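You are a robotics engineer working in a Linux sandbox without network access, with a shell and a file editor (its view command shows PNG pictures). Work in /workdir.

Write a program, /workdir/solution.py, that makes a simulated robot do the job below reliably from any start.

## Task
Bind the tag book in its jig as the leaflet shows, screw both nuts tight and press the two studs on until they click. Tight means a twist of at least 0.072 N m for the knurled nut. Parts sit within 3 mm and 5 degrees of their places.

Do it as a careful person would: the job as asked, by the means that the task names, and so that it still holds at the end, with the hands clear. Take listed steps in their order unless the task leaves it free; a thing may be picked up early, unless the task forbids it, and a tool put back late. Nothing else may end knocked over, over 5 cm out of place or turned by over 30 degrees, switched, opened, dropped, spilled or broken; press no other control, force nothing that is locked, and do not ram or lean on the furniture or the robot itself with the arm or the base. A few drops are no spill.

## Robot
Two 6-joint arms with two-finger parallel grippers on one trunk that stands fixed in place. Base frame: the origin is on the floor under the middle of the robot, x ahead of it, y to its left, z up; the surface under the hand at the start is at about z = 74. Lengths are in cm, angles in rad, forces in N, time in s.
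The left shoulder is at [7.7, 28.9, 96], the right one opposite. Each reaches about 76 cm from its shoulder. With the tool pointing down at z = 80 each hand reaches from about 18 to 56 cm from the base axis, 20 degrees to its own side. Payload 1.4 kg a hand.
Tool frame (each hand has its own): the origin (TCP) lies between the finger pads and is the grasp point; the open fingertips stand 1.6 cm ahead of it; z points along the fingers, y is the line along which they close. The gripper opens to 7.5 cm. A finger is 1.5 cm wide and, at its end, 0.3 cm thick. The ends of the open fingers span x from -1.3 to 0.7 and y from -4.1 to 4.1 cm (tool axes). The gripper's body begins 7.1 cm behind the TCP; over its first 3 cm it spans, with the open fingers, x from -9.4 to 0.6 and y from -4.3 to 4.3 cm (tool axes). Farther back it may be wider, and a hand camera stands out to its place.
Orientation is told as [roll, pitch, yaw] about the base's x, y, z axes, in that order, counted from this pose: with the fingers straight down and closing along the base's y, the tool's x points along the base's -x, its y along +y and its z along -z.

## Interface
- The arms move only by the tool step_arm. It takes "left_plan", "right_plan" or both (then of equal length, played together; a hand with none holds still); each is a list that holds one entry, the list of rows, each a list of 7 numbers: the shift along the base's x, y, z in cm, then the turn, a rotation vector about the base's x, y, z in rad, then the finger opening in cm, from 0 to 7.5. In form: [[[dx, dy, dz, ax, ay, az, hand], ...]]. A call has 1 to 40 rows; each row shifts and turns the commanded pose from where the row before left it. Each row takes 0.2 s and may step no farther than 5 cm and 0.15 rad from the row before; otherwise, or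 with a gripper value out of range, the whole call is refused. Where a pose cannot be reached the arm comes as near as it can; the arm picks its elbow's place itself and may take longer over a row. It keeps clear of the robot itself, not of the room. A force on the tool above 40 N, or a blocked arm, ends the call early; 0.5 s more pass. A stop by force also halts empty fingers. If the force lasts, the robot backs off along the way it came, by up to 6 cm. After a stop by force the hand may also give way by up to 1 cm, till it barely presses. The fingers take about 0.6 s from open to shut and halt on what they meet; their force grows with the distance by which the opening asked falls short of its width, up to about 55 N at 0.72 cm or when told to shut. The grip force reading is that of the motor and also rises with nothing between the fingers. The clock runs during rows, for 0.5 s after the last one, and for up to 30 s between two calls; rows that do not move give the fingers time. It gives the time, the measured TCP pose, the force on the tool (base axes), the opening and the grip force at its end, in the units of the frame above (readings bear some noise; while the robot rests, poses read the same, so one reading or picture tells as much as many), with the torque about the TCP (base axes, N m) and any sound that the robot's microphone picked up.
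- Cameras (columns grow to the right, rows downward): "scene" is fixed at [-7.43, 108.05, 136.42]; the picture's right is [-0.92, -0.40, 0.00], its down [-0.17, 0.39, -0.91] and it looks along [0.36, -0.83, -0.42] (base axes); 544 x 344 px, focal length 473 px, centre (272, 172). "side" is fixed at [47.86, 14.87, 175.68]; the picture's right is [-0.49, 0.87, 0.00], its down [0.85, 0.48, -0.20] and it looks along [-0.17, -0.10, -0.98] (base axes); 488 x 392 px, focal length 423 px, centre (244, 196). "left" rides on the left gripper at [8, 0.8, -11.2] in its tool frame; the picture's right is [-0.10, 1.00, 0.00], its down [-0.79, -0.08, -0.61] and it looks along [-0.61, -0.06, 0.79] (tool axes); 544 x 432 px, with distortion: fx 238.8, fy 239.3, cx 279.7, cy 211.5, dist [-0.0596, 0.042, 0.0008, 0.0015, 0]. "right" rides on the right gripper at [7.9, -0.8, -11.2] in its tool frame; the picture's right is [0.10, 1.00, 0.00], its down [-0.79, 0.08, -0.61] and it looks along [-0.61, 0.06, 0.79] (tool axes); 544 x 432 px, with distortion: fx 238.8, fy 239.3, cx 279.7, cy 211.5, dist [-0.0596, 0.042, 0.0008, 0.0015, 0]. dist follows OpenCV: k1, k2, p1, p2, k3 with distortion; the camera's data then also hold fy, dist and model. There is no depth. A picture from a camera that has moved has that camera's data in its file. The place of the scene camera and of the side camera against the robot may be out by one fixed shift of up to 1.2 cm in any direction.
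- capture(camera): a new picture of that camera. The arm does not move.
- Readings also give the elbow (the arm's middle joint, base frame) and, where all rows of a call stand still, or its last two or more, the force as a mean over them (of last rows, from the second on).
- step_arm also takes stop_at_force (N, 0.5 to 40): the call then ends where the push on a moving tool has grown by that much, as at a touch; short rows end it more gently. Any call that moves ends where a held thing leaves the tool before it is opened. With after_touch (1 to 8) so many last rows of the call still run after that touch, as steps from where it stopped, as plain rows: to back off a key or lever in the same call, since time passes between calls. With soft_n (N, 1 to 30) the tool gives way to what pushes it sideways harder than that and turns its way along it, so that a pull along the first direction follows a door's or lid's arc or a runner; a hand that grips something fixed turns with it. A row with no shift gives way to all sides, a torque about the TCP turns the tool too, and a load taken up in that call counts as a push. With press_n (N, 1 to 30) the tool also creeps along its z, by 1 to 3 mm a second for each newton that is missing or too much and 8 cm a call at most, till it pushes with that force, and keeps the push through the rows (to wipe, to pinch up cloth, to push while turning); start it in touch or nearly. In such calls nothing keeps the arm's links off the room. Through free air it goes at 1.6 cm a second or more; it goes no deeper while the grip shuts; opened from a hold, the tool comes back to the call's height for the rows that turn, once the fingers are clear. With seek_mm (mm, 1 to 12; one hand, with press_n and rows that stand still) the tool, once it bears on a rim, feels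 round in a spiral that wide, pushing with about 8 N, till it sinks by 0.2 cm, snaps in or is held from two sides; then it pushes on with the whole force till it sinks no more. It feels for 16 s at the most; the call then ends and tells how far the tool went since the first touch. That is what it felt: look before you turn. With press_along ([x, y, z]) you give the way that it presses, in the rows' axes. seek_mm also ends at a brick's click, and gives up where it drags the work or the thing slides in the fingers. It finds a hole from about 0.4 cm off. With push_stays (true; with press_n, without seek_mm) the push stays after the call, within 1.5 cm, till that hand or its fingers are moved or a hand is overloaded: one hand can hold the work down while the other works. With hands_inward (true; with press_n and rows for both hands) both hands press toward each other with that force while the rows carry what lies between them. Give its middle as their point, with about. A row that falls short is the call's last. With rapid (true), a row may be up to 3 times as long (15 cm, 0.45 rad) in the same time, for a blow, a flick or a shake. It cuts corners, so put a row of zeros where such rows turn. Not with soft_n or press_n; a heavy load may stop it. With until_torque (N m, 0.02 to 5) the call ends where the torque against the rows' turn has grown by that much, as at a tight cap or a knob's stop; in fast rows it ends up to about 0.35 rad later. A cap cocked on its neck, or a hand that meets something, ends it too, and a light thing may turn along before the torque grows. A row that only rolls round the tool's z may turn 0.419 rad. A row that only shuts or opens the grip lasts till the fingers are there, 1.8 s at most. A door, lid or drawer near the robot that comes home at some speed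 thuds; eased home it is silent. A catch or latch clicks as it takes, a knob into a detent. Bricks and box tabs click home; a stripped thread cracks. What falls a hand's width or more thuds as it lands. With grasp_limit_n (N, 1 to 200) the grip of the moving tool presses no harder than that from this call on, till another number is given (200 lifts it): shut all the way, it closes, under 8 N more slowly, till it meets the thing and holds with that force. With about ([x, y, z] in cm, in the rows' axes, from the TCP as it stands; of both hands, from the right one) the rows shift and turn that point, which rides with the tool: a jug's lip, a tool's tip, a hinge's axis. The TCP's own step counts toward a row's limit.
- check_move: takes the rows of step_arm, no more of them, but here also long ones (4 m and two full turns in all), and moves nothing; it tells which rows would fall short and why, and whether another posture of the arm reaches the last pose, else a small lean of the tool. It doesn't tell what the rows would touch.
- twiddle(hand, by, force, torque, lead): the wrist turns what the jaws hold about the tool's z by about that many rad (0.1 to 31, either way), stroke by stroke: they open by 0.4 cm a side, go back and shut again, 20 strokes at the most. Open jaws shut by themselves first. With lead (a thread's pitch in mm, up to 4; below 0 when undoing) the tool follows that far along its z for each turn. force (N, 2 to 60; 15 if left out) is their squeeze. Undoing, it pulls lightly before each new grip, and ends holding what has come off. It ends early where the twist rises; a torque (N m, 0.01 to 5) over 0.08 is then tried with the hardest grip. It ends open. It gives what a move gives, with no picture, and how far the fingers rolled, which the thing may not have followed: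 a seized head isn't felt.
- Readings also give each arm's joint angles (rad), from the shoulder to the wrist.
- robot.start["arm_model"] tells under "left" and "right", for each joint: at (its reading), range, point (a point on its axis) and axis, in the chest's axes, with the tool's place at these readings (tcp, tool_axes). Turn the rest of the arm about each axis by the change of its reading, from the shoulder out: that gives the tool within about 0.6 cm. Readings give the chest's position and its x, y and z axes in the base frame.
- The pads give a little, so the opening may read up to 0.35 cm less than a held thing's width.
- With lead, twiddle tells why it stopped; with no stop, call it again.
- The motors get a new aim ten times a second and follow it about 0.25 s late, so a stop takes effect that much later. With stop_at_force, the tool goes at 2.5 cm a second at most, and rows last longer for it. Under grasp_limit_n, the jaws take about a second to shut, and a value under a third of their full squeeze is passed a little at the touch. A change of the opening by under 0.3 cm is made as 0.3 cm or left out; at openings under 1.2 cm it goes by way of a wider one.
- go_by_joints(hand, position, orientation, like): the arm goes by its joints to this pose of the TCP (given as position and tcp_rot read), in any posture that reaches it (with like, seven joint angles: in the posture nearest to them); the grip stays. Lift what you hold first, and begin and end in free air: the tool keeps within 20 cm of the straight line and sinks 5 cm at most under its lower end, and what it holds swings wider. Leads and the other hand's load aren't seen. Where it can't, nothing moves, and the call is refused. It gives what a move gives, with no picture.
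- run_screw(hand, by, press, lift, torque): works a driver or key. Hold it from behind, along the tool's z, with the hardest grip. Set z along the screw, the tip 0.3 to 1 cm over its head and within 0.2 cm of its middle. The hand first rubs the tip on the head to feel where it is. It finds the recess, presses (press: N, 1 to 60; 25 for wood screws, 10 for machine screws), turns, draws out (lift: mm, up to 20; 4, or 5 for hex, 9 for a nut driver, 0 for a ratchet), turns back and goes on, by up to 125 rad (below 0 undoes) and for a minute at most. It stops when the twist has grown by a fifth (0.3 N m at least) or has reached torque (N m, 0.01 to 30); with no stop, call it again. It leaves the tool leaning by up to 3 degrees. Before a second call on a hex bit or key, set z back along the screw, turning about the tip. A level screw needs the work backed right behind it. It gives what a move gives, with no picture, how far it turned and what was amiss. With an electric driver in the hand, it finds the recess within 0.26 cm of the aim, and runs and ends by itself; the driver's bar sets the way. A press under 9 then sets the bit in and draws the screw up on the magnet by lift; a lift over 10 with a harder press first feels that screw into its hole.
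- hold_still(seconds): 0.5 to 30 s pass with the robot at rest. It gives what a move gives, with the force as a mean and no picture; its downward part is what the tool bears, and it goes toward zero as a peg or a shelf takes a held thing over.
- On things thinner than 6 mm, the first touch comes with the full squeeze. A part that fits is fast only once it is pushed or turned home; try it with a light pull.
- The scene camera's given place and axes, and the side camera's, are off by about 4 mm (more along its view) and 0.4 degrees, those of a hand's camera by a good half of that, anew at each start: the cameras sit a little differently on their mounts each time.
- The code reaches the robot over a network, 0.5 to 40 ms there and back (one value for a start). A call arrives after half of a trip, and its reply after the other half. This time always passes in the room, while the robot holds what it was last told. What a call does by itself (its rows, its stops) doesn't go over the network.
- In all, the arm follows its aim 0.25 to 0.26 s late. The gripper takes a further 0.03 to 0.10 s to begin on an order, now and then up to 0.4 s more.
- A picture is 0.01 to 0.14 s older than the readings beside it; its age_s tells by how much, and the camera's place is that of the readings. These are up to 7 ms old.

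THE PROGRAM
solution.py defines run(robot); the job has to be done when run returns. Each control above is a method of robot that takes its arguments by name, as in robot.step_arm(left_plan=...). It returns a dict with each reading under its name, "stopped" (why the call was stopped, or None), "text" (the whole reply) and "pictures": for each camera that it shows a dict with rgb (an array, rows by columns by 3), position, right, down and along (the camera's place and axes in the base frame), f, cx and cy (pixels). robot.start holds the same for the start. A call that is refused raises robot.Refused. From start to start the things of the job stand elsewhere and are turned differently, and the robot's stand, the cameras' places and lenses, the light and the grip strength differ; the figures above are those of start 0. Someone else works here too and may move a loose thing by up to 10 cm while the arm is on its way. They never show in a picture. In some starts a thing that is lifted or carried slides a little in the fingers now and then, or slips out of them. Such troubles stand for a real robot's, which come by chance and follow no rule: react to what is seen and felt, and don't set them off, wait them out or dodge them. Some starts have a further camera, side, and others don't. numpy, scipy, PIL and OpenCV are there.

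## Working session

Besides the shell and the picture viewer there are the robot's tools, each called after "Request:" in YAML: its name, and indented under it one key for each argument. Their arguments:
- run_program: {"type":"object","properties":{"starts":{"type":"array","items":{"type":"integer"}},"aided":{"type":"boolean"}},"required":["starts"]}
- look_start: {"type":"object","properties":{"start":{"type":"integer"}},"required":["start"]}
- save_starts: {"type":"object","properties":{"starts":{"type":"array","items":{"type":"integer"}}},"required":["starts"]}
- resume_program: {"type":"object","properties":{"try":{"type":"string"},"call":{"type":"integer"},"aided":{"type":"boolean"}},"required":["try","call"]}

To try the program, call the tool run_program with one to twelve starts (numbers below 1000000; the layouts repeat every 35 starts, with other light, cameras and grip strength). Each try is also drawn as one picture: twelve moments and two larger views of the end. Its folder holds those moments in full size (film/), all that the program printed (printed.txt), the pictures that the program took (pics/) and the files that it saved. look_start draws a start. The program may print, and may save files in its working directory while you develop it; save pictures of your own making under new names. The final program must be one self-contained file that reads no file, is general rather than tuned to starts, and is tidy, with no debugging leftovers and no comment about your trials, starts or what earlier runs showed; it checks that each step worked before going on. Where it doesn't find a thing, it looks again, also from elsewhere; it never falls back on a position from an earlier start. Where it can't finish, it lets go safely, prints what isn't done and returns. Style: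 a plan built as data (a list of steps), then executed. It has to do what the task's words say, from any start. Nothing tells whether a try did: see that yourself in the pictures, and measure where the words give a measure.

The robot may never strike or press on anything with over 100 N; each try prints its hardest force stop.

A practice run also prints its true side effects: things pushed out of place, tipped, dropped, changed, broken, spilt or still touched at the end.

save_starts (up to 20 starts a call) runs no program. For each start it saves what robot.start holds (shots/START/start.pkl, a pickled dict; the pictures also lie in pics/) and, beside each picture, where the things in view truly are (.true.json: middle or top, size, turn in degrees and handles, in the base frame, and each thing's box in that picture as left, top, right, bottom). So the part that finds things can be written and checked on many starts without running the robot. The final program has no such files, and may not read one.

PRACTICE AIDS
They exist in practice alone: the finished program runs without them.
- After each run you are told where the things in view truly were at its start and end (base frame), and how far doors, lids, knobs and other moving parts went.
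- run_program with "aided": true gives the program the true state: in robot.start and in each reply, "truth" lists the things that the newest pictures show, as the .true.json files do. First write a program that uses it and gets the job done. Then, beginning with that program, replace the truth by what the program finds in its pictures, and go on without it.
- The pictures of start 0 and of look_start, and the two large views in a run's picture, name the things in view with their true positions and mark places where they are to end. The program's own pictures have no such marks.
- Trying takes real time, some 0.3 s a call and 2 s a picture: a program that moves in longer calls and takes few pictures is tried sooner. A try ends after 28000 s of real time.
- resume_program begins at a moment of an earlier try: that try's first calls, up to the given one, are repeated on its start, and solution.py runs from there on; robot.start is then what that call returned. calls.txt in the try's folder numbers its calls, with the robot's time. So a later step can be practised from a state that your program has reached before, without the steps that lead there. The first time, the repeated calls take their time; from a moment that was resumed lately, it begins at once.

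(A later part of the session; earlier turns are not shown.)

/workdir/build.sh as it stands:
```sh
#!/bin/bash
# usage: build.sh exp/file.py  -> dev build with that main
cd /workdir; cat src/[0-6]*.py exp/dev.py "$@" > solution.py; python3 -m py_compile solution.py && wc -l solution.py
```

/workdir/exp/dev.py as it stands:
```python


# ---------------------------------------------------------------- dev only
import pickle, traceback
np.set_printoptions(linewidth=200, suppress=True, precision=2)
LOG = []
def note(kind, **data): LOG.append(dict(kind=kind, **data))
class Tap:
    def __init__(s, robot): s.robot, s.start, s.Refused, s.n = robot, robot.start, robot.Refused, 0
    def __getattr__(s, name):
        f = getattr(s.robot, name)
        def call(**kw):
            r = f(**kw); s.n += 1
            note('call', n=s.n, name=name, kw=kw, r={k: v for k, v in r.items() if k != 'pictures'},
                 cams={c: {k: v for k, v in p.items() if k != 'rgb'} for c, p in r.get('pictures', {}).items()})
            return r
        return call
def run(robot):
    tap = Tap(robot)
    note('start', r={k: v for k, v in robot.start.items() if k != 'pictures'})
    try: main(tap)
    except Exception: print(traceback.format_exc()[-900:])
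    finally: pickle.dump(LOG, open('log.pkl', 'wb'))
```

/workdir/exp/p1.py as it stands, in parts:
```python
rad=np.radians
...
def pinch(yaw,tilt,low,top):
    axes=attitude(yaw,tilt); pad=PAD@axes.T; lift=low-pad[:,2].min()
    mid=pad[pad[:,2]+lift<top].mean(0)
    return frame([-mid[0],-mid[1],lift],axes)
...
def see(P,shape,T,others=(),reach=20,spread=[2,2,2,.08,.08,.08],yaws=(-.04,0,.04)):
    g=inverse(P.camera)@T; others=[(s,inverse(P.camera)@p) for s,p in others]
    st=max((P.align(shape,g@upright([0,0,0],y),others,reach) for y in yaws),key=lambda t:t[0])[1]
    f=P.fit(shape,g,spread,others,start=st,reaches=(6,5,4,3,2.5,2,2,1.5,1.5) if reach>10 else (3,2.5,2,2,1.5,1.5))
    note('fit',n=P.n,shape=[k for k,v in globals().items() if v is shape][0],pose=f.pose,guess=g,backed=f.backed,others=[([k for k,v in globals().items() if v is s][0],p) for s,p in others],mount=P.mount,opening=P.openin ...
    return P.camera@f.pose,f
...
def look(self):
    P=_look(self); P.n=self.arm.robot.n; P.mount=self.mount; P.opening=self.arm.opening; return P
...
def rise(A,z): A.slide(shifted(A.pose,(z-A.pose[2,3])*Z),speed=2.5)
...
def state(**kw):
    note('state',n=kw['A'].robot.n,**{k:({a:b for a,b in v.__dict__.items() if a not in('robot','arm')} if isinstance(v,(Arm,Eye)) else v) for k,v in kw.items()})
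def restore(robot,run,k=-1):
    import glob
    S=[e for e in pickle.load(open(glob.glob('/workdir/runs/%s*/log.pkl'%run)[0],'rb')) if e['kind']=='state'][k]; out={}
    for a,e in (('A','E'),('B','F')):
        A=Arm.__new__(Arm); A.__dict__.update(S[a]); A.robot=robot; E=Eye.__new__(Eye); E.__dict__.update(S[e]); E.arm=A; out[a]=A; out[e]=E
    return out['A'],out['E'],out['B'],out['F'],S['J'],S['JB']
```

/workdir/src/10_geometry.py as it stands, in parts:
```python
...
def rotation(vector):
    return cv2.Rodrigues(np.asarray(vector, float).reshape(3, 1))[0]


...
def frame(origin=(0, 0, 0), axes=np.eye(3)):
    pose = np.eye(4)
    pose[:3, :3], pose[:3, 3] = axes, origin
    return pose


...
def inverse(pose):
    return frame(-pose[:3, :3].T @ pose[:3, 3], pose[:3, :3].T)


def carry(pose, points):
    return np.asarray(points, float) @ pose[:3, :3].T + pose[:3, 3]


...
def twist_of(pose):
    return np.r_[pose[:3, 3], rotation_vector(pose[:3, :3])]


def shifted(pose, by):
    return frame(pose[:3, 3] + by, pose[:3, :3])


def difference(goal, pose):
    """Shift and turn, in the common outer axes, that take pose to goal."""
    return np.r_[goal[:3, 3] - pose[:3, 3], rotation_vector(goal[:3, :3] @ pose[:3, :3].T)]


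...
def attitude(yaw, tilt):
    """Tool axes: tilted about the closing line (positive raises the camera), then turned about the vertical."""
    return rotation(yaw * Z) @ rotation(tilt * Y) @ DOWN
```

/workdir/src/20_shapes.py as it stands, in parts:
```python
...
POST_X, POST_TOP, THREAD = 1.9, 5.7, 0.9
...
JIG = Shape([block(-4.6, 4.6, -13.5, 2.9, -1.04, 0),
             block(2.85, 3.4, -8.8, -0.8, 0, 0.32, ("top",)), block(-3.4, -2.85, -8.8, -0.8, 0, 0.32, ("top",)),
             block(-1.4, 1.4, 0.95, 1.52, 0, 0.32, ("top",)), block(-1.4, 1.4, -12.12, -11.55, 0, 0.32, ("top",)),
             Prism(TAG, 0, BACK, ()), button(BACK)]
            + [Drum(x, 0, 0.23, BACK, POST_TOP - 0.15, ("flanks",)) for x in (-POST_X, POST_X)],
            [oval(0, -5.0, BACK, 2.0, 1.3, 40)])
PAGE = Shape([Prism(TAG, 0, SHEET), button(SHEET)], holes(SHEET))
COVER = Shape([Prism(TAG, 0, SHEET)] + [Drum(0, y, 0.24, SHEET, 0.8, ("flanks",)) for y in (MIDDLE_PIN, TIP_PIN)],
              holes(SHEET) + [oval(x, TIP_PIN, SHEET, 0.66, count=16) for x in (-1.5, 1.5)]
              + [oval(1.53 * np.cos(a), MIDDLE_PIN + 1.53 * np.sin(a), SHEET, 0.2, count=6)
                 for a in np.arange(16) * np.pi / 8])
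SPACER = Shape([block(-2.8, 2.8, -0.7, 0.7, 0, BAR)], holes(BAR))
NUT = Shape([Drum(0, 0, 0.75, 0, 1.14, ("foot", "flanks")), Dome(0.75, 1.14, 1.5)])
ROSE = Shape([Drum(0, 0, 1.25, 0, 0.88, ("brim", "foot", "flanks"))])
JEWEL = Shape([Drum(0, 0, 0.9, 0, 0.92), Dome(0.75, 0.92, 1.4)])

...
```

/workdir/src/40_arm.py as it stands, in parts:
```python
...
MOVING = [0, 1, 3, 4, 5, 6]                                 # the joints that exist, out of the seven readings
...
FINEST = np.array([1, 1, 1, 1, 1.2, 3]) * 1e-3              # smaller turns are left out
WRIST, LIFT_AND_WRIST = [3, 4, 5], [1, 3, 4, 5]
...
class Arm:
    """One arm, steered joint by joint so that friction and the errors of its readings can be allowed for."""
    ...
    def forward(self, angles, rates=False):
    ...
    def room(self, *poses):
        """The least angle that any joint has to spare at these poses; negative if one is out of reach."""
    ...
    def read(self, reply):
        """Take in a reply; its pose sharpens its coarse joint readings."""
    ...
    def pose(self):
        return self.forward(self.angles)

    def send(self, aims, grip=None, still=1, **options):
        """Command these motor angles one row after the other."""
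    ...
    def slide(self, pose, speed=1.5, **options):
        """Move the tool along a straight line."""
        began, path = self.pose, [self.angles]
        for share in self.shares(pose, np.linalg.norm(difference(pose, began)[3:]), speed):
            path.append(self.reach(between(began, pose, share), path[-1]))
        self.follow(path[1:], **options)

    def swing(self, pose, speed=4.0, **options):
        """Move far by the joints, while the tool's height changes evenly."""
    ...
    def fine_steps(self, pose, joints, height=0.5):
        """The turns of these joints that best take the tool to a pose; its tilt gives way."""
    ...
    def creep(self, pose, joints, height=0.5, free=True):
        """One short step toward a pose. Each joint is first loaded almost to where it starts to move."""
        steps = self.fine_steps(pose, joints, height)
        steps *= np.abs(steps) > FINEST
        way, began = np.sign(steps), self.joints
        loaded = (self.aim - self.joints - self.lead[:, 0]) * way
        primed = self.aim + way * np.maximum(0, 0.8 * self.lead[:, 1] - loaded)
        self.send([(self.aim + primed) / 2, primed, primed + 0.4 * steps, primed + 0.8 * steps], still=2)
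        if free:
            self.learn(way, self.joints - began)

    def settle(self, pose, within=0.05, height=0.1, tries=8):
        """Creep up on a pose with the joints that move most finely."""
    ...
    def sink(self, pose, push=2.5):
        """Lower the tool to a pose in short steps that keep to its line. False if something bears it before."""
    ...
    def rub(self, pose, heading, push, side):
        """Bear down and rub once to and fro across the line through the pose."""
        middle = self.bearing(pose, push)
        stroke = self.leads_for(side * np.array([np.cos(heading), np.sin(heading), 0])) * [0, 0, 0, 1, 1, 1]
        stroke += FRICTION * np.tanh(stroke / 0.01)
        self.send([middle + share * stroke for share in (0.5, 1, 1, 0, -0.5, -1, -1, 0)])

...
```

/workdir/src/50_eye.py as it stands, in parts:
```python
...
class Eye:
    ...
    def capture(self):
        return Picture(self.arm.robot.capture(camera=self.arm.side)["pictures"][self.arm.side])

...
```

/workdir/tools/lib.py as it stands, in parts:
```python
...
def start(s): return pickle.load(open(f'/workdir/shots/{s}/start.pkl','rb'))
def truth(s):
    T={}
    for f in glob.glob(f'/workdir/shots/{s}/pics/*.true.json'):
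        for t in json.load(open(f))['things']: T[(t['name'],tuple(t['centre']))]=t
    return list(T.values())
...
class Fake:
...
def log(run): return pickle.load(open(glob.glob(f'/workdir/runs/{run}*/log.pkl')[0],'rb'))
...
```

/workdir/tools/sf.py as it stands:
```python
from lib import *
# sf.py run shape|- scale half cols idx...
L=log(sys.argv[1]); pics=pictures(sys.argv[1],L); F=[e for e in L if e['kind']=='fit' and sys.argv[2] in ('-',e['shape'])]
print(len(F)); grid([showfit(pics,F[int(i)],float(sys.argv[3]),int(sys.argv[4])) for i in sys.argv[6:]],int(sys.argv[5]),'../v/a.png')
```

View /workdir/v/a.png

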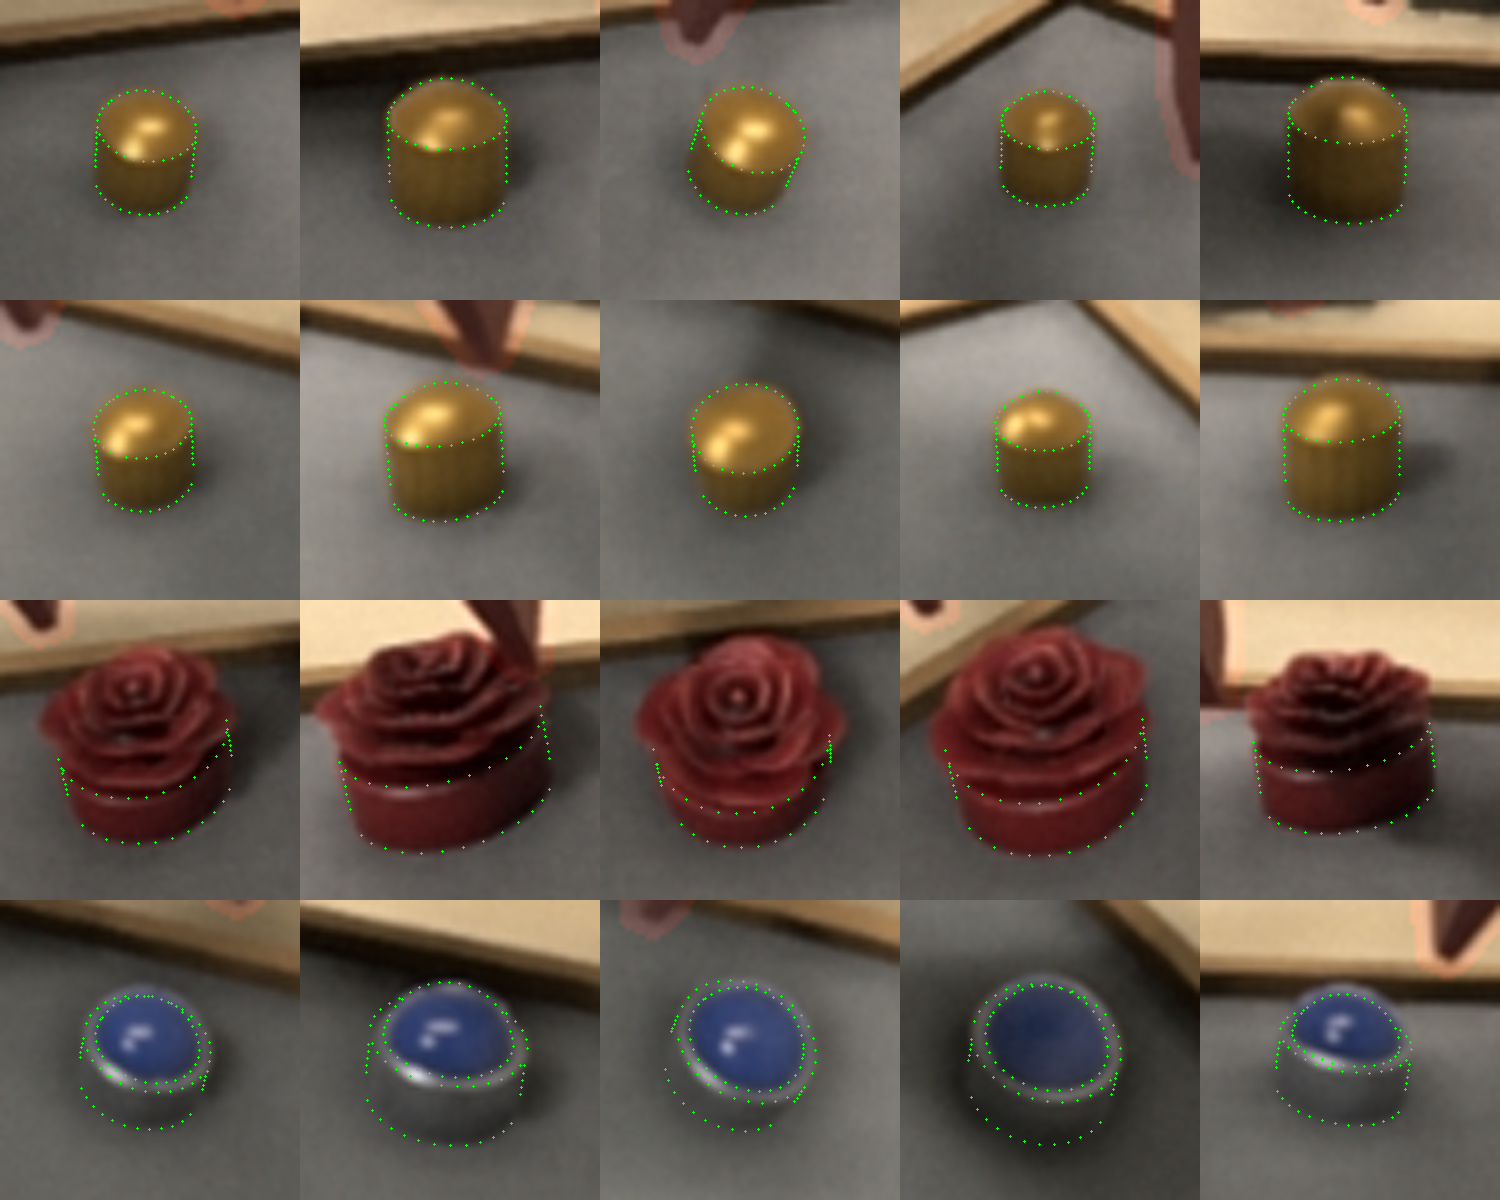

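```bash
cd /workdir; sed -i 's/Drum(0, 0, 0.9, 0, 0.92), Dome(0.75, 0.92, 1.4)/Drum(0, 0, 0.9, 0, 0.85), Dome(0.745, 0.85, 1.4)/; s/Dome(0.75, 1.14, 1.5)/Dome(0.75, 1.14, 1.53)/; s/Drum(0, 0, 1.25, 0, 0.88/Drum(0, 0, 1.26, 0, 0.92/' src/20_shapes.py; cd tools; cat > r2.py <<'EOF'
from lib import *
st=start(0); A=Arm(Fake(st),'left'); B=Arm(Fake(st),'right')
lay=sorted({tuple([t for t in truth(s) if t['name']=='binding jig'][0]['centre'][:2]) for s in range(35)}); print(lay)
for arm in (A,B):
  for jx,jy in ((42,-4),(42,11),(47,6),(47,-9),(52,-9),(52,11),(57,-9),(57,1),(57,11)):
    p=np.array([jx+1.9,jy+5.3,81.8]); rad=np.degrees(np.arctan2(*(p-arm.points[0])[1::-1])); out=[]
    for tilt in (0,-10,-20,-30,-40):
        ok=[y for y in range(-120,121,10) if arm.room(frame(p,attitude(np.radians(rad+y),np.radians(tilt))))>0]
        out.append('%d:%s'%(tilt,(ok[0],ok[-1],len(ok)) if ok else '-'))
    print(arm.side,jx,jy,round(rad),*out)
EOF
python3 r2.py
```

```text
Traceback (most recent call last):
  File "/workdir/tools/r2.py", line 3, in <module>
    lay=sorted({tuple([t for t in truth(s) if t['name']=='binding jig'][0]['centre'][:2]) for s in range(35)}); print(lay)
                      ~~~~~~~~~~~~~~~~~~~~~~~~~~~~~~~~~~~~~~~~~~~~~~~~~^^^
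IndexError: list index out of range
```

```bash
cd /workdir/tools; sed -i "s/^lay=.*/print(sorted((t['centre'][0],t['centre'][1],t['yaw'],s) for s in range(35) for t in truth(s) if t['name']=='binding jig'))/" r2.py; python3 r2.py; ls ../shots
```

```text
[(42.0, -4.0, -90.0, 32), (42.0, 1.0, -90.0, 11), (42.0, 1.0, -90.0, 13), (42.0, 6.0, -90.0, 21), (42.0, 6.0, -90.0, 22), (47.0, -9.0, -90.0, 16), (47.0, -4.0, -90.0, 8), (47.0, 1.0, -90.0, 5), (47.0, 1.0, -90.0, 30), (47.0, 6.0, -90.0, 0), (47.0, 6.0, -90.0, 10), (47.0, 6.0, -90.0, 24), (47.0, 6.0, -90.0, 26), (47.0, 6.0, -90.0, 34), (47.0, 11.0, -90.0, 23), (52.0, -9.0, -90.0, 27), (52.0, -4.0, -90.0, 7), (52.0, -4.0, -90.0, 33), (52.0, 1.0, -90.0, 12), (52.0, 1.0, -90.0, 14), (52.0, 1.0, -90.0, 31), (52.0, 6.0, -90.0, 15), (52.0, 11.0, -90.0, 19), (57.0, -4.0, -90.0, 3), (57.0, -4.0, -90.0, 20), (57.0, -4.0, -90.0, 29), (57.0, 1.0, -90.0, 2), (57.0, 1.0, -90.0, 4)]
left 42 -4 -37 0:(-110, 110, 23) -10:(-110, 110, 23) -20:(-110, 110, 23) -30:(-100, 100, 21) -40:(-90, 90, 19)
left 42 11 -20 0:(-110, 110, 23) -10:(-110, 110, 23) -20:(-110, 110, 23) -30:(-100, 100, 21) -40:(-90, 90, 19)
left 47 6 -24 0:(-110, 110, 23) -10:(-110, 110, 23) -20:(-110, 110, 23) -30:(-100, 100, 21) -40:(-90, 90, 19)
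left 47 -9 -38 0:- -10:- -20:(-50, 50, 11) -30:(-70, 70, 15) -40:(-70, 70, 15)
left 52 -9 -35 0:- -10:- -20:- -30:(-40, 40, 9) -40:(-50, 50, 11)
left 52 11 -16 0:(-110, 110, 12) -10:(-110, 110, 23) -20:(-100, 100, 21) -30:(-90, 90, 19) -40:(-90, 90, 19)
left 57 -9 -33 0:- -10:- -20:- -30:- -40:(-30, 30, 7)
left 57 1 -24 0:- -10:- -20:- -30:(-40, 40, 9) -40:(-60, 60, 13)
left 57 11 -15 0:- -10:- -20:(-50, 50, 11) -30:(-70, 70, 15) -40:(-70, 70, 15)
right 42 -4 40 0:(-110, 110, 14) -10:(-110, 110, 23) -20:(-110, 110, 23) -30:(-100, 100, 21) -40:(-90, 90, 19)
right 42 11 51 0:- -10:- -20:- -30:(-20, 30, 6) -40:(-50, 50, 11)
right 47 6 44 0:- -10:- -20:- -30:(-30, 30, 7) -40:(-50, 50, 11)
right 47 -9 31 0:(-110, 110, 10) -10:(-110, 110, 23) -20:(-100, 100, 21) -30:(-90, 90, 19) -40:(-90, 90, 19)
right 52 -9 29 0:- -10:- -20:(-50, 50, 11) -30:(-70, 70, 15) -40:(-70, 70, 15)
right 52 11 44 0:- -10:- -20:- -30:- -40:-
right 57 -9 26 0:- -10:- -20:- -30:(-30, 30, 7) -40:(-50, 50, 11)
right 57 1 34 0:- -10:- -20:- -30:- -40:(-20, 20, 5)
right 57 11 41 0:- -10:- -20:- -30:- -40:-
0
1
10
11
12
13
14
15
16
17
18
19
2
20
21
22
23
24
25
26
27
28
29
3
30
31
32
33
34
4
5
6
7
8
9
```

```bash
cd /workdir; cat > exp/p2.py <<'EOF'
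def where(P,shape,T,reach=10,spread=[1,1,.1],others=()):
    T2,f=see(P,shape,T,others,reach=reach,spread=[*spread,.002,.002,.002],yaws=(0,)); return T2,f
def pickround(A,E,shape,T,yaw,tilt,low,top,opening=4.5,limit=None):
    g=pinch(yaw,tilt,low,top)
    A.swing(shifted(T@g,[0,0,9]),grip=opening); A.slide(shifted(T@g,[0,0,3]))
    T,f=where(E.look(),shape,T,reach=18); T=frame(T[:3,3])
    A.slide(shifted(T@g,[0,0,.8])); A.settle(shifted(T@g,[0,0,.8]),0.1,0.3,4); A.slide(T@g,speed=.5); A.settle(T@g,0.07,0.07,5)
    T,f=where(E.look(),shape,T,reach=4,spread=[.3,.3,.1]); T=frame(T[:3,3]); print(' at grasp',(difference(T@g,A.pose)*U).round(1),round(f.backed,2),T[:3,3])
    A.send([],grip=0,still=5,**({'grasp_limit_n':limit} if limit else {}))
    held=inverse(A.pose)@T; held[1,3]=0; rise(A,A.pose[2,3]+9)
    T3,f=where(E.look(),shape,A.pose@held,reach=3,spread=[.2,.2,.05]); h2=inverse(A.pose)@T3; print(' held',(twist_of(inverse(held)@h2)*U).round(1),round(f.backed,2),A.opening,A.reply[A.side+'_grasp_force'])
    return h2
def said(A):
    r=A.reply; return ' '.join(l for l in r['text'].split('\n') if 'sound' in l.lower() or 'click' in l.lower() or 'crack' in l.lower() or 'hear' in l.lower())
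def told(robot,E,name):
    r=robot.capture(camera=E.arm.side); return [(t['centre'],t['foot_top_z'],t['yaw'],t['tilt']) for t in r.get('truth',[]) if name in t['name']]
TOPC=frame([0,0,4.5])
EOF
cat > exp/x8.py <<'EOF'
def main(robot):
    A,E,B,F,J,JB=restore(robot,'014')
    held=pickround(A,E,NUT,frame([53.5,25.5,74.55]),rad(0),rad(-30),.2,1.14)
    own=inverse(held)
    def at(C,z,yaw): return frame(carry(C,[-POST_X,0,z]),rotation(yaw*Z))@own
    C=J@TOPC; top=POST_TOP-4.5; y0=rad(10)
    A.swing(shifted(at(C,top+.4,y0),[0,0,3])); A.slide(at(C,top+.4,y0))
    for k in range(3):
        P=E.look(); T,f=where(P,NUT,A.pose@held,reach=2,spread=[.1,.1,.05]); 
        C,g=see(P,COVER,C,[(NUT,T)],reach=6,spread=[.5,.5,.3,.02,.02,.03],yaws=(0,)); J2,h=see(P,JIG,J,[(NUT,T),(COVER,C)]+[(SPACER,J@frame([0,0,.4+1.1*i])) for i in range(4)]+[(PAGE,J@frame([0,0,1.2+1.1*i])) for i in range(3)],reach=6,spread=[.5,.5,.3,.02,.02,.03],yaws=(0,))
        print('hover',carry(inverse(C),T[:3,3])-[-POST_X,0,top],'%.2f %.2f %.2f'%(f.backed,g.backed,h.backed),(twist_of(inverse(J2)@C)*U).round(1))
        A.settle(at(C,top+.4,y0),.04,.15)
    now=lambda:((carry(inverse(C),(A.pose@held)[:3,3])-[-POST_X,0,top])*10).round(1)
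    G=at(C,top-.8,y0); A.sink(G); print('down',now(),said(A),told(robot,E,'nut'))
    for k in range(5):
        A.rub(G,np.pi/4+k*1.18,1.5+.1*k,.8+.08*k); print('rub',now(),said(A))
    print(told(robot,E,'nut')); state(A=A,E=E,B=B,F=F,J=J,JB=JB,C=C,held=held)
EOF
python3 - <<'EOF'
s=open('/workdir/exp/p1.py').read()
s=s.replace("    return out['A'],out['E']","    globals()['KEPT']=S\n    return out['A'],out['E']")
open('/workdir/exp/p1.py','w').write(s)
EOF
./build.sh exp/p1.py exp/p2.py exp/x8.py
```

```text
789 solution.py
```

Request:
resume_program:
  try: "014_start0"
  call: 428
  aided: true

```text
start 0: the program ran to its end; ended at 781 s after 42 calls; force stops 0; side effects: book nut0 is still touched; picture: runs/016_start0/film.png
truly, at the start (base frame, cm): spacer bar middle [46.1, 40.1, 75.0], turned -91.0 degrees; pink page middle [46.8, 28.9, 76.0], turned -87.0 degrees; spacer bar middle [34.5, -25.5, 75.0], turned -105.0 degrees; cream page middle [37.2, -14.6, 76.0], turned -104.0 degrees; spacer bar middle [36.9, 39.6, 75.0], turned -85.0 degrees; gold page middle [37.6, 28.4, 76.0], turned -87.0 degrees; spacer bar middle [43.4, -27.7, 75.0], turned -99.0 degrees; teal front cover middle [46.1, -16.8, 75.9], turned -104.0 degrees; knurled nut middle [52.9, 26.3, 75.3], turned -87.0 degrees; knurled nut middle [52.6, -15.4, 75.3], turned -104.0 degrees; red rose stud middle [53.2, 32.9, 75.6], turned -87.0 degrees; blue jewel stud middle [51.6, -21.8, 75.3], turned -104.0 degrees; back cover middle [47.0, 6.0, 78.2], turned -90.0 degrees; binding jig middle [47.0, 6.0, 74.8], turned -90.0 degrees; cover tray middle [42.2, -20.0, 74.7], turned -104.0 degrees; page tray middle [43.5, 32.7, 74.7], turned -87.0 degrees
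truly, at the end (base frame, cm): spacer bar middle [47.0, 11.3, 76.2], turned -90.0 degrees; pink page middle [47.0, 6.0, 77.1], turned -89.0 degrees; spacer bar middle [46.9, 11.3, 78.3], turned -90.0 degrees; cream page middle [47.0, 6.0, 78.2], turned -90.0 degrees; spacer bar middle [47.0, 11.3, 77.3], turned -90.0 degrees; gold page middle [46.9, 6.0, 79.3], turned -90.0 degrees; spacer bar middle [47.0, 11.3, 79.4], turned -90.0 degrees; teal front cover middle [46.9, 6.0, 80.3], turned -91.0 degrees; knurled nut middle [45.4, 11.2, 81.8], turned -76.0 degrees; knurled nut middle [52.7, -15.4, 75.3], turned -104.0 degrees; red rose stud middle [53.2, 32.8, 75.6], turned -87.0 degrees; blue jewel stud middle [51.6, -21.8, 75.3], turned -104.0 degrees; back cover middle [47.0, 6.0, 78.2], turned -90.0 degrees; binding jig middle [47.0, 6.0, 74.8], turned -90.0 degrees; page tray middle [43.5, 32.7, 74.7], turned -87.0 degrees; tag book leaflet middle [69.4, 4.4, 87.3], turned -91.0 degrees
 at grasp [-1.2  0.4  0.1  0.7  1.3  0.4] 0.98 [53.36 25.42 74.59]
 held [ 0.1  0.2 -0.   0.   0.   0. ] 0.92 1.38 54.9
hover [-0.16  0.05  0.34] 1.00 0.91 0.95 [ -1.2  -0.1  46.2   5.3 -12.   -2.1]
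hover [0.08 0.   0.43] 1.00 0.91 0.96 [ -1.2  -0.   46.1   3.7 -12.2  -2.9]
hover [ 0.04 -0.02  0.5 ] 0.96 0.90 0.94 [ -1.    0.1  45.8   0.8 -13.1  -4.4]
down [ 1.7 -0.7  0.7]  [([45.4, 11.2, 81.8], [81.1, 82.6], -77.0, 1), ([52.7, -15.4, 75.3], [74.6, 76.1], -104.0, 0)]
rub [ 1.6 -0.6  0.4] 
rub [ 2.  -1.   0.5] 
rub [ 1.9 -1.   0.7] 
rub [ 2.  -0.2  0.5] 
rub [ 2.  -0.3  0.5] 
[([45.4, 11.2, 81.8], [81.1, 82.6], -76.0, 1), ([52.7, -15.4, 75.3], [74.6, 76.1], -104.0, 0)]
```

```bash
cd /workdir/tools; cat > tr.py <<'EOF'
from lib import *
# tr.py run side from to : per-call trace of the read pose
L=log(sys.argv[1]); h=sys.argv[2]; last=None
for e in L:
    if e['kind']=='call' and int(sys.argv[3])<=e['n']<=int(sys.argv[4]):
        r=e['r']; p=np.array(r[h+'_position']); q=np.array(r[h+'_joint angles'])[MOVING]
        rows=np.array(e['kw'].get(h+'_plan',[[[0]*7]])[0])
        print(e['n'],e['name'][:4],len(rows),'cmd',(rows[:,:3].sum(0)*10).round(1),'d',None if last is None else ((p-last[0])*10).round(1),None if last is None else ((q-last[1])*1e3).round(0),'F',r[h+'_ft_force'],'T',r[h+'_ft_torque'],r[h+'_opening'],r['stopped'] or '',r.get('sound','')); last=p,q
EOF
python3 tr.py 016 left 14 45; python3 -c "
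from lib import *
L=log('016'); print(L[-3]['r']['text'][:1500]); print(L[-3]['r'].keys()); S=L[-1]; print(S['A']['lead']*1e3)"; python3 sf.py 016 - 6 60 3 0 1 2 3 4 10
```

```text
14 step 6 cmd [1.  0.  0.4] d None None F [-1.4, 0.8, 2.1] T [-0.09, 0.07, 0.0] 1.38  
15 step 6 cmd [ 5.5 -6.7 18.4] d [ 2.5 -1.2  1.8] [  0.  -3.   2. -12.  -2.  -2.] F [4.2, -4.0, -1.6] T [0.01, 0.04, 0.06] 1.38  
16 step 6 cmd [ 0.3 -0.9  0.1] d [ 0.  -0.2  0.1] [ 0. -2.  0.  0.  0.  0.] F [3.2, -2.2, -2.0] T [0.02, 0.02, -0.01] 1.38  
17 step 6 cmd [ 0.2 -0.9  0.1] d [ 1.2 -0.5  0.5] [ 0.  0.  0. -5. -2.  0.] F [3.9, -3.7, -2.2] T [0.06, 0.04, 0.08] 1.38  
18 step 6 cmd [-3.7  1.5 -1.3] d [ 0.1 -0.7  0.7] [-1. -2.  0.  0. -3. -2.] F [4.2, -3.0, -1.8] T [-0.02, -0.06, 0.06] 1.38  
19 step 6 cmd [-0.7  0.4 -0.2] d [-0.2  0.1  0.1] [ 0. -1.  0.  2.  0.  0.] F [2.6, -2.1, -2.2] T [0.0, -0.1, 0.06] 1.38  
20 step 6 cmd [-0.5  0.3 -0.2] d [0.  0.1 0.1] [0. 0. 0. 0. 0. 0.] F [2.7, -2.3, -3.2] T [-0.01, -0.11, 0.07] 1.38  
21 step 6 cmd [-0.5  0.3 -0.2] d [0.  0.  0.1] [0. 0. 0. 0. 0. 0.] F [1.9, -3.1, -2.9] T [-0.06, -0.08, 0.1] 1.38  
clock: 781.2
left_position: [45.0, 11.12, 82.91]
left_tcp_rot: [0.049, -0.539, 0.136]
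left_ft_force: [-0.2, 0.4, 2.8]
left_ft_torque: [-0.01, 0.0, -0.06]
left_opening: 1.38
left_grasp_force: 54.9
left_joint angles: [0.534, 0.524, 0.0, 1.813, 0.394, 1.936, 0.607]
left_elbow: [19.1, 22.29, 118.91]
right_position: [31.58, -35.53, 92.6]
right_tcp_rot: [-0.023, -0.005, 0.024]
right_ft_force: [0.8, 0.2, -0.6]
right_ft_torque: [0.03, -0.05, 0.05]
right_opening: 7.46
right_grasp_force: 0.0
right_joint angles: [-0.168, 0.138, 0.0, 1.894, 1.101, 1.593, -0.19]
right_elbow: [11.5, -30.92, 122.2]
left joints allow a turn about the tool's z of: [2.793, -1.396]
chest position: [-0.01, 0.01, 96.01]
chest axes: [[1.0, 0.0, 0.0], [0.0, 1.0, 0.0], [0.0, 0.0, 1.0]]
dict_keys(['stopped', 'text', 'clock', 'left_position', 'left_tcp_rot', 'left_ft_force', 'left_ft_torque', 'left_opening', 'left_grasp_force', 'left_joint angles', 'left_elbow', 'right_position', 'right_tcp_rot', 'right_ft_force', 'right_ft_torque', 'right_opening', 'right_grasp_force', 'right_joint angles', 'right_elbow', "left joints allow a turn about the tool's z of", 'chest position', 'chest axes', 'truth'])
[[ -1.779   4.145]
 [-10.12   21.39 ]
 [ -2.958  13.551]
 [  3.311   8.897]
 [ -2.635  11.593]
 [ -0.209   7.326]]
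12Traceback (most recent call last):
  File "/workdir/tools/tr.py", line 6, in <module>
    r=e['r']; p=np.array(r[h+'_position']); q=np.array(r[h+'_joint angles'])[MOVING]
                         ~^^^^^^^^^^^^^^^
KeyError: 'left_position'
```

View /workdir/v/a.png

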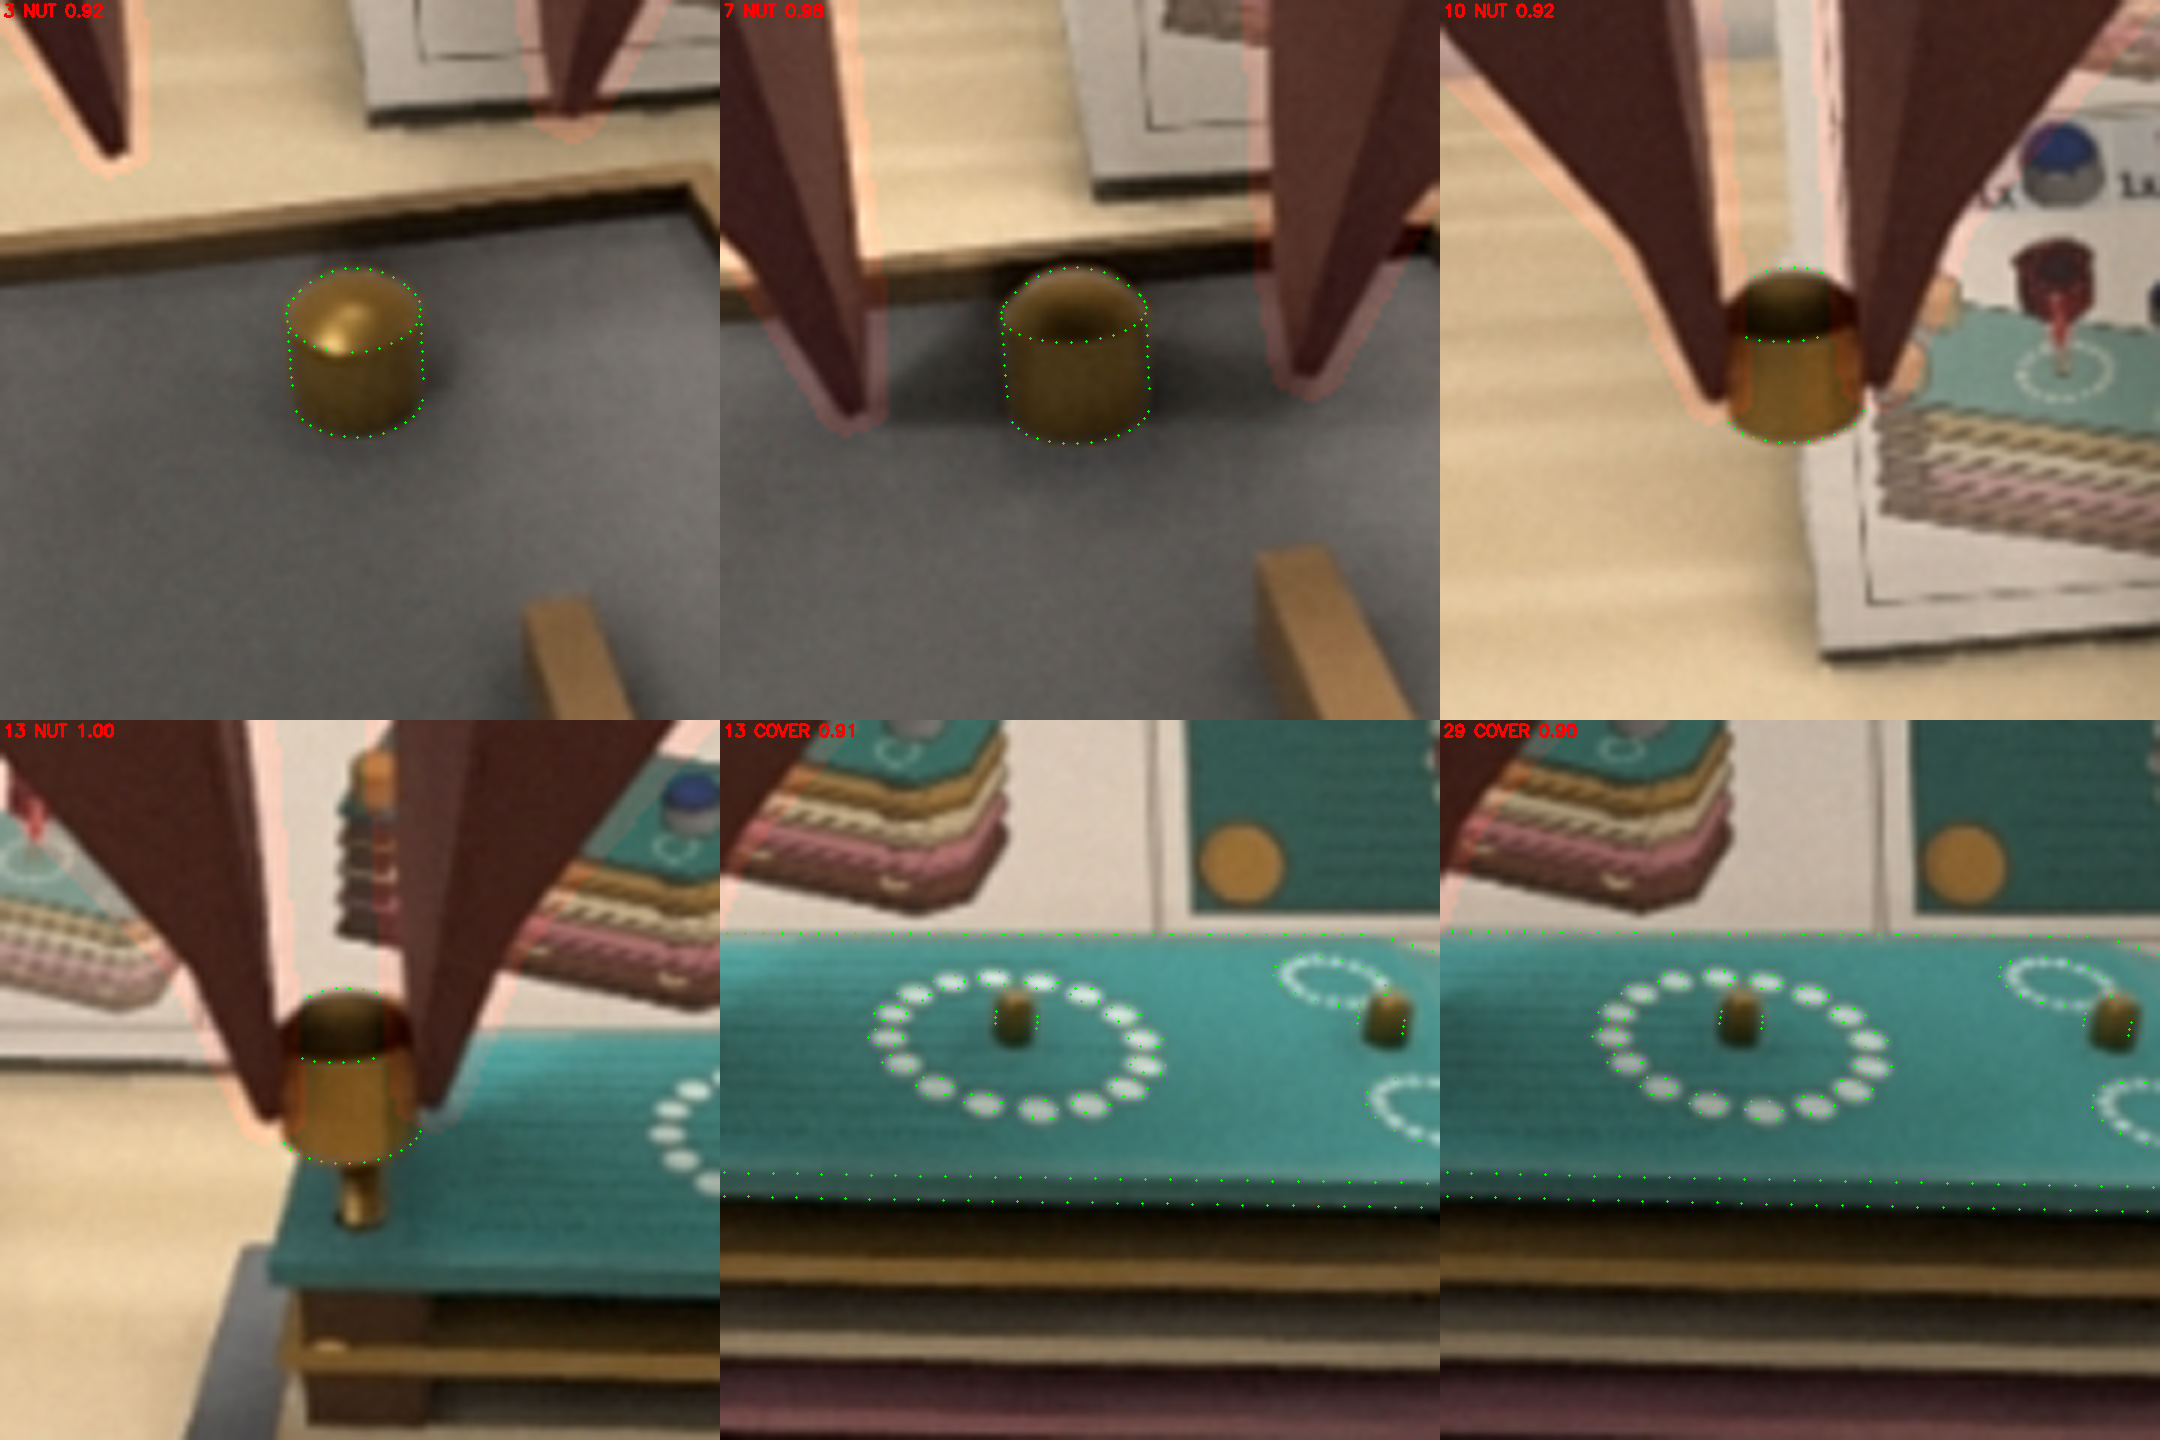

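```bash
cd /workdir/tools; sed -i "s/if e\['kind'\]=='call' and/if e['kind']=='call' and e['name']!='capture' and/" tr.py; python3 tr.py 016 left 28 45
```

```text
28 step 6 cmd [-0.3 -0.1 -0.1] d None None F [3.3, -2.3, -2.1] T [-0.02, -0.1, 0.07] 1.38  
30 step 6 cmd [ -0.    0.  -13.8] d [ 0.9 -0.5 -0.4] [ 0.  2.  0. -7. -2. -2.] F [-0.3, -0.4, 1.8] T [0.06, 0.02, 0.05] 1.38  
31 step 6 cmd [-1.6  4.8 -1.9] d [-0.2  0.3 -0.3] [0. 0. 2. 1. 4. 0.] F [0.6, -0.3, 2.2] T [-0.05, 0.08, 0.04] 1.38  
32 step 6 cmd [-0.5  0.3 -1.9] d [-0.8  0.7 -3.9] [ 0. 10.  0.  0.  0.  0.] F [-2.1, 1.4, 1.3] T [-0.09, -0.03, 0.01] 1.38  
33 step 6 cmd [ 3.3 -1.9 -1. ] d [ 1.6 -0.8  0.4] [ 0.  0.  0. -8.  0.  0.] F [-2.7, 1.7, 1.5] T [-0.1, 0.02, 0.06] 1.38  
34 step 6 cmd [-3.2  1.8 -2.5] d [-0.3  0.  -0.5] [0. 2. 0. 0. 0. 0.] F [-2.8, 1.8, 3.6] T [-0.08, 0.07, -0.03] 1.38  
35 step 6 cmd [-1.   0.6 -1.9] d [ 0.  -0.3  0. ] [0. 0. 0. 0. 0. 0.] F [-0.9, 0.2, 2.3] T [-0.08, 0.08, 0.05] 1.38  
37 step 9 cmd [-3.9 -2.2 -0.1] d [-0.1  0.  -0.3] [0. 0. 0. 0. 0. 0.] F [-1.6, 1.7, 4.2] T [-0.05, 0.01, -0.03] 1.38  
38 step 9 cmd [-0.4  0.1 -0.6] d [ 0.2 -0.8  0.2] [ 1.  0.  0. -2. -2.  0.] F [-0.9, 0.1, 3.3] T [-0.01, 0.04, -0.02] 1.38  
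39 step 9 cmd [-0.6 -0.3 -0.2] d [-0.3 -0.3  0.1] [ 0.  0. -4.  3.  0.  0.] F [0.7, -0.4, 4.0] T [0.02, 0.05, -0.04] 1.38  
40 step 9 cmd [-0.5 -0.1 -0.1] d [-0.1  0.3 -0.1] [2. 2. 0. 0. 5. 2.] F [-0.7, 0.9, 3.7] T [-0.06, -0.03, -0.05] 1.38  
41 step 9 cmd [-0.5 -0.3 -0.5] d [ 0.  -0.1  0. ] [ 0.  0.  0.  0. -1.  1.] F [-0.2, 0.4, 2.8] T [-0.01, 0.0, -0.06] 1.38  
```

```bash
cd /workdir; cat >> src/40_arm.py <<'EOF'

    def landing(self, height):
        """Where the tool comes to this height if the lifting joint alone moves."""
        reached, rates = self.forward(self.angles, True)
        return self.forward(self.angles + np.eye(6)[1] * (height - reached[2, 3]) / rates[2, 1])

    def take_aim(self, pose, within=0.035, tries=10):
        """Turn the wrist till the lifting joint alone would land the tool on a pose. Gives the miss that is left."""
        for left in range(tries, -1, -1):
            miss = np.linalg.norm(difference(pose, self.landing(pose[2, 3]))[[0, 1, 5]] * [1, 1, 2])
            if miss < within * (2 - left / tries) or not left:
                return miss
            self.step_by(self.fine_steps(pose, LIFT_AND_WRIST, 1) * [0, 0, 0, 1, 1, 1])

    def hoist(self, height):
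        """Raise or lower the tool by the lifting joint alone; the other joints rest on their friction."""
        reached, rates = self.forward(self.angles, True)
        step = (height - reached[2, 3]) / rates[2, 1]
        rest = self.joints + self.lead[:, 0]
        loaded = rest + np.eye(6)[1] * np.sign(step) * self.lead[1, 1]
        shares = np.linspace(0, 1, 2 + int(abs(step) / 0.003))
        self.send([loaded + np.eye(6)[1] * share * step for share in shares], still=2)
EOF
python3 - <<'EOF'
s=open('/workdir/src/40_arm.py').read()
s=s.replace('''        """One short step toward a pose. Each joint is first loaded almost to where it starts to move."""
        steps = self.fine_steps(pose, joints, height)
        steps *= np.abs(steps) > FINEST
''','''        self.step_by(self.fine_steps(pose, joints, height), free)

    def step_by(self, steps, free=True):
        """One short step of the joints. Each is first loaded almost to where it starts to move."""
        steps = steps * (np.abs(steps) > FINEST)
''')
open('/workdir/src/40_arm.py','w').write(s)
EOF
cat > exp/x9.py <<'EOF'
def main(robot):
    A,E,B,F,J,JB=restore(robot,'016'); C,held=KEPT['C'],KEPT['held']; own=inverse(held); top=POST_TOP-4.5; y0=rad(10)
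    def at(d,z,yaw=y0): return frame(carry(C,[-POST_X+d[0],d[1],z]),rotation(yaw*Z))@own
    now=lambda:((carry(inverse(C),(A.pose@held)[:3,3])-[-POST_X,0,top])*10).round(1)
    z0=at((0,0),top)[2,3]
    for d in ((-.1,0),(0,0),(-.2,0),(-.3,0),(.1,0),(-.1,.1),(-.1,-.1),(-.1,.2),(-.1,-.2)):
        A.hoist(z0+.4); up=now(); n=robot.n; m=A.take_aim(at(d,top)); n=robot.n-n; land=((carry(inverse(C),(A.landing(z0)@held)[:3,3])-[-POST_X,0,top])*10).round(1); A.hoist(z0-.5)
        print(d,'up',up,n,'aim',land,'down',now(),A.reply['left_ft_force'],said(A),told(robot,E,'nut')[0])
    state(A=A,E=E,B=B,F=F,J=J,JB=JB,C=C,held=held)
EOF
./build.sh exp/p1.py exp/p2.py exp/x9.py; tail -2 runs/016*/calls.txt
```

```text
805 solution.py
469 781.2 s step_arm
470 781.2 s capture
```

Request:
resume_program:
  try: "016_start0"
  call: 470
  aided: true

```text
start 0: the program ran to its end; ended at 901 s after 72 calls; force stops 0; side effects: book nut0 is still touched; picture: runs/017_start0/film.png
truly, at the start (base frame, cm): spacer bar middle [46.1, 40.1, 75.0], turned -91.0 degrees; pink page middle [46.8, 28.9, 76.0], turned -87.0 degrees; spacer bar middle [34.5, -25.5, 75.0], turned -105.0 degrees; cream page middle [37.2, -14.6, 76.0], turned -104.0 degrees; spacer bar middle [36.9, 39.6, 75.0], turned -85.0 degrees; gold page middle [37.6, 28.4, 76.0], turned -87.0 degrees; spacer bar middle [43.4, -27.7, 75.0], turned -99.0 degrees; teal front cover middle [46.1, -16.8, 75.9], turned -104.0 degrees; knurled nut middle [52.9, 26.3, 75.3], turned -87.0 degrees; knurled nut middle [52.6, -15.4, 75.3], turned -104.0 degrees; red rose stud middle [53.2, 32.9, 75.6], turned -87.0 degrees; blue jewel stud middle [51.6, -21.8, 75.3], turned -104.0 degrees;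 back cover middle [47.0, 6.0, 78.2], turned -90.0 degrees; binding jig middle [47.0, 6.0, 74.8], turned -90.0 degrees; cover tray middle [42.2, -20.0, 74.7], turned -104.0 degrees; page tray middle [43.5, 32.7, 74.7], turned -87.0 degrees
truly, at the end (base frame, cm): spacer bar middle [47.0, 10.9, 76.4], turned -90.0 degrees; pink page middle [47.0, 5.7, 77.5], turned -89.0 degrees; spacer bar middle [46.9, 11.0, 78.6], turned -89.0 degrees; cream page middle [47.0, 5.7, 78.6], turned -89.0 degrees; spacer bar middle [46.9, 11.0, 77.5], turned -90.0 degrees; gold page middle [47.0, 5.8, 79.7], turned -90.0 degrees; spacer bar middle [47.0, 11.0, 79.7], turned -89.0 degrees; teal front cover middle [46.9, 5.8, 80.7], turned -90.0 degrees; knurled nut middle [45.1, 11.0, 81.7], turned -76.0 degrees; knurled nut middle [52.7, -15.4, 75.3], turned -104.0 degrees; red rose stud middle [53.2, 32.8, 75.6], turned -87.0 degrees; blue jewel stud middle [51.6, -21.8, 75.3], turned -104.0 degrees; back cover middle [47.0, 5.7, 78.6], turned -89.0 degrees; binding jig middle [47.0, 6.0, 74.8], turned -90.0 degrees; page tray middle [43.5, 32.7, 74.7], turned -87.0 degrees; tag book leaflet middle [69.4, 4.4, 87.3], turned -91.0 degrees
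(-0.1, 0) up [ 4.1 -1.4  6.3] 4 aim [-1.4  0.2  0. ] down [-1.6  0.3 -2.4] [-1.7, 1.1, 2.0]  ([45.0, 11.3, 81.5], [80.8, 82.3], -76.0, 0)
(0, 0) up [-0.2 -0.4  1.9] 6 aim [ 0.4 -0.4  0. ] down [ 0.7 -0.5  0.4] [-2.0, 0.0, 4.2]  ([45.2, 11.2, 81.8], [81.1, 82.6], -76.0, 1)
(-0.2, 0) up [ 2.  -1.2  4.1] 6 aim [-2.3 -0.7  0. ] down [-2.  -0.5  0.1] [-4.2, 2.3, 2.6]  ([45.0, 11.2, 81.8], [81.0, 82.5], -76.0, 1)
(-0.3, 0) up [-0.9 -0.9  2.9] 1 aim [-3.2  0.2  0. ] down [-2.5 -0.1  0.4] [-2.2, 1.1, 2.4]  ([44.9, 11.3, 81.8], [81.0, 82.6], -76.0, 1)
(0.1, 0) up [-2.2 -0.2  2.2] 2 aim [ 0.9 -0.2  0. ] down [ 1.3 -0.5  0.5] [-2.5, 2.0, 3.9]  ([45.3, 11.2, 81.8], [81.1, 82.6], -76.0, 1)
(-0.1, 0.1) up [ 2.3 -1.   3.1] 3 aim [-1.1  0.9  0. ] down [-1.2  0.7 -3.8] [-4.4, 3.3, 0.8]  ([45.1, 11.4, 81.4], [80.6, 82.2], -76.0, 0)
(-0.1, -0.1) up [-0.7  0.3 -0.1] 7 aim [-1.2 -1.4  0. ] down [-1.6 -1.2 -0.8] [-0.3, -0.4, 4.1]  ([45.0, 11.2, 81.7], [80.9, 82.4], -76.0, 1)
(-0.1, 0.2) up [-1.6 -1.2 -0.2] 9 aim [-0.8  2.6  0. ] down [-1.1  2.9 -0.5] [-5.1, 2.4, 3.9]  ([45.1, 11.6, 81.7], [81.0, 82.5], -76.0, 0)
(-0.1, -0.2) up [-0.7  2.8  0.3] 7 aim [-0.8 -2.8  0. ] down [-0.9 -2.9 -0.8] [-6.1, 2.7, 3.6]  ([45.1, 11.0, 81.7], [80.9, 82.4], -76.0, 2)
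```

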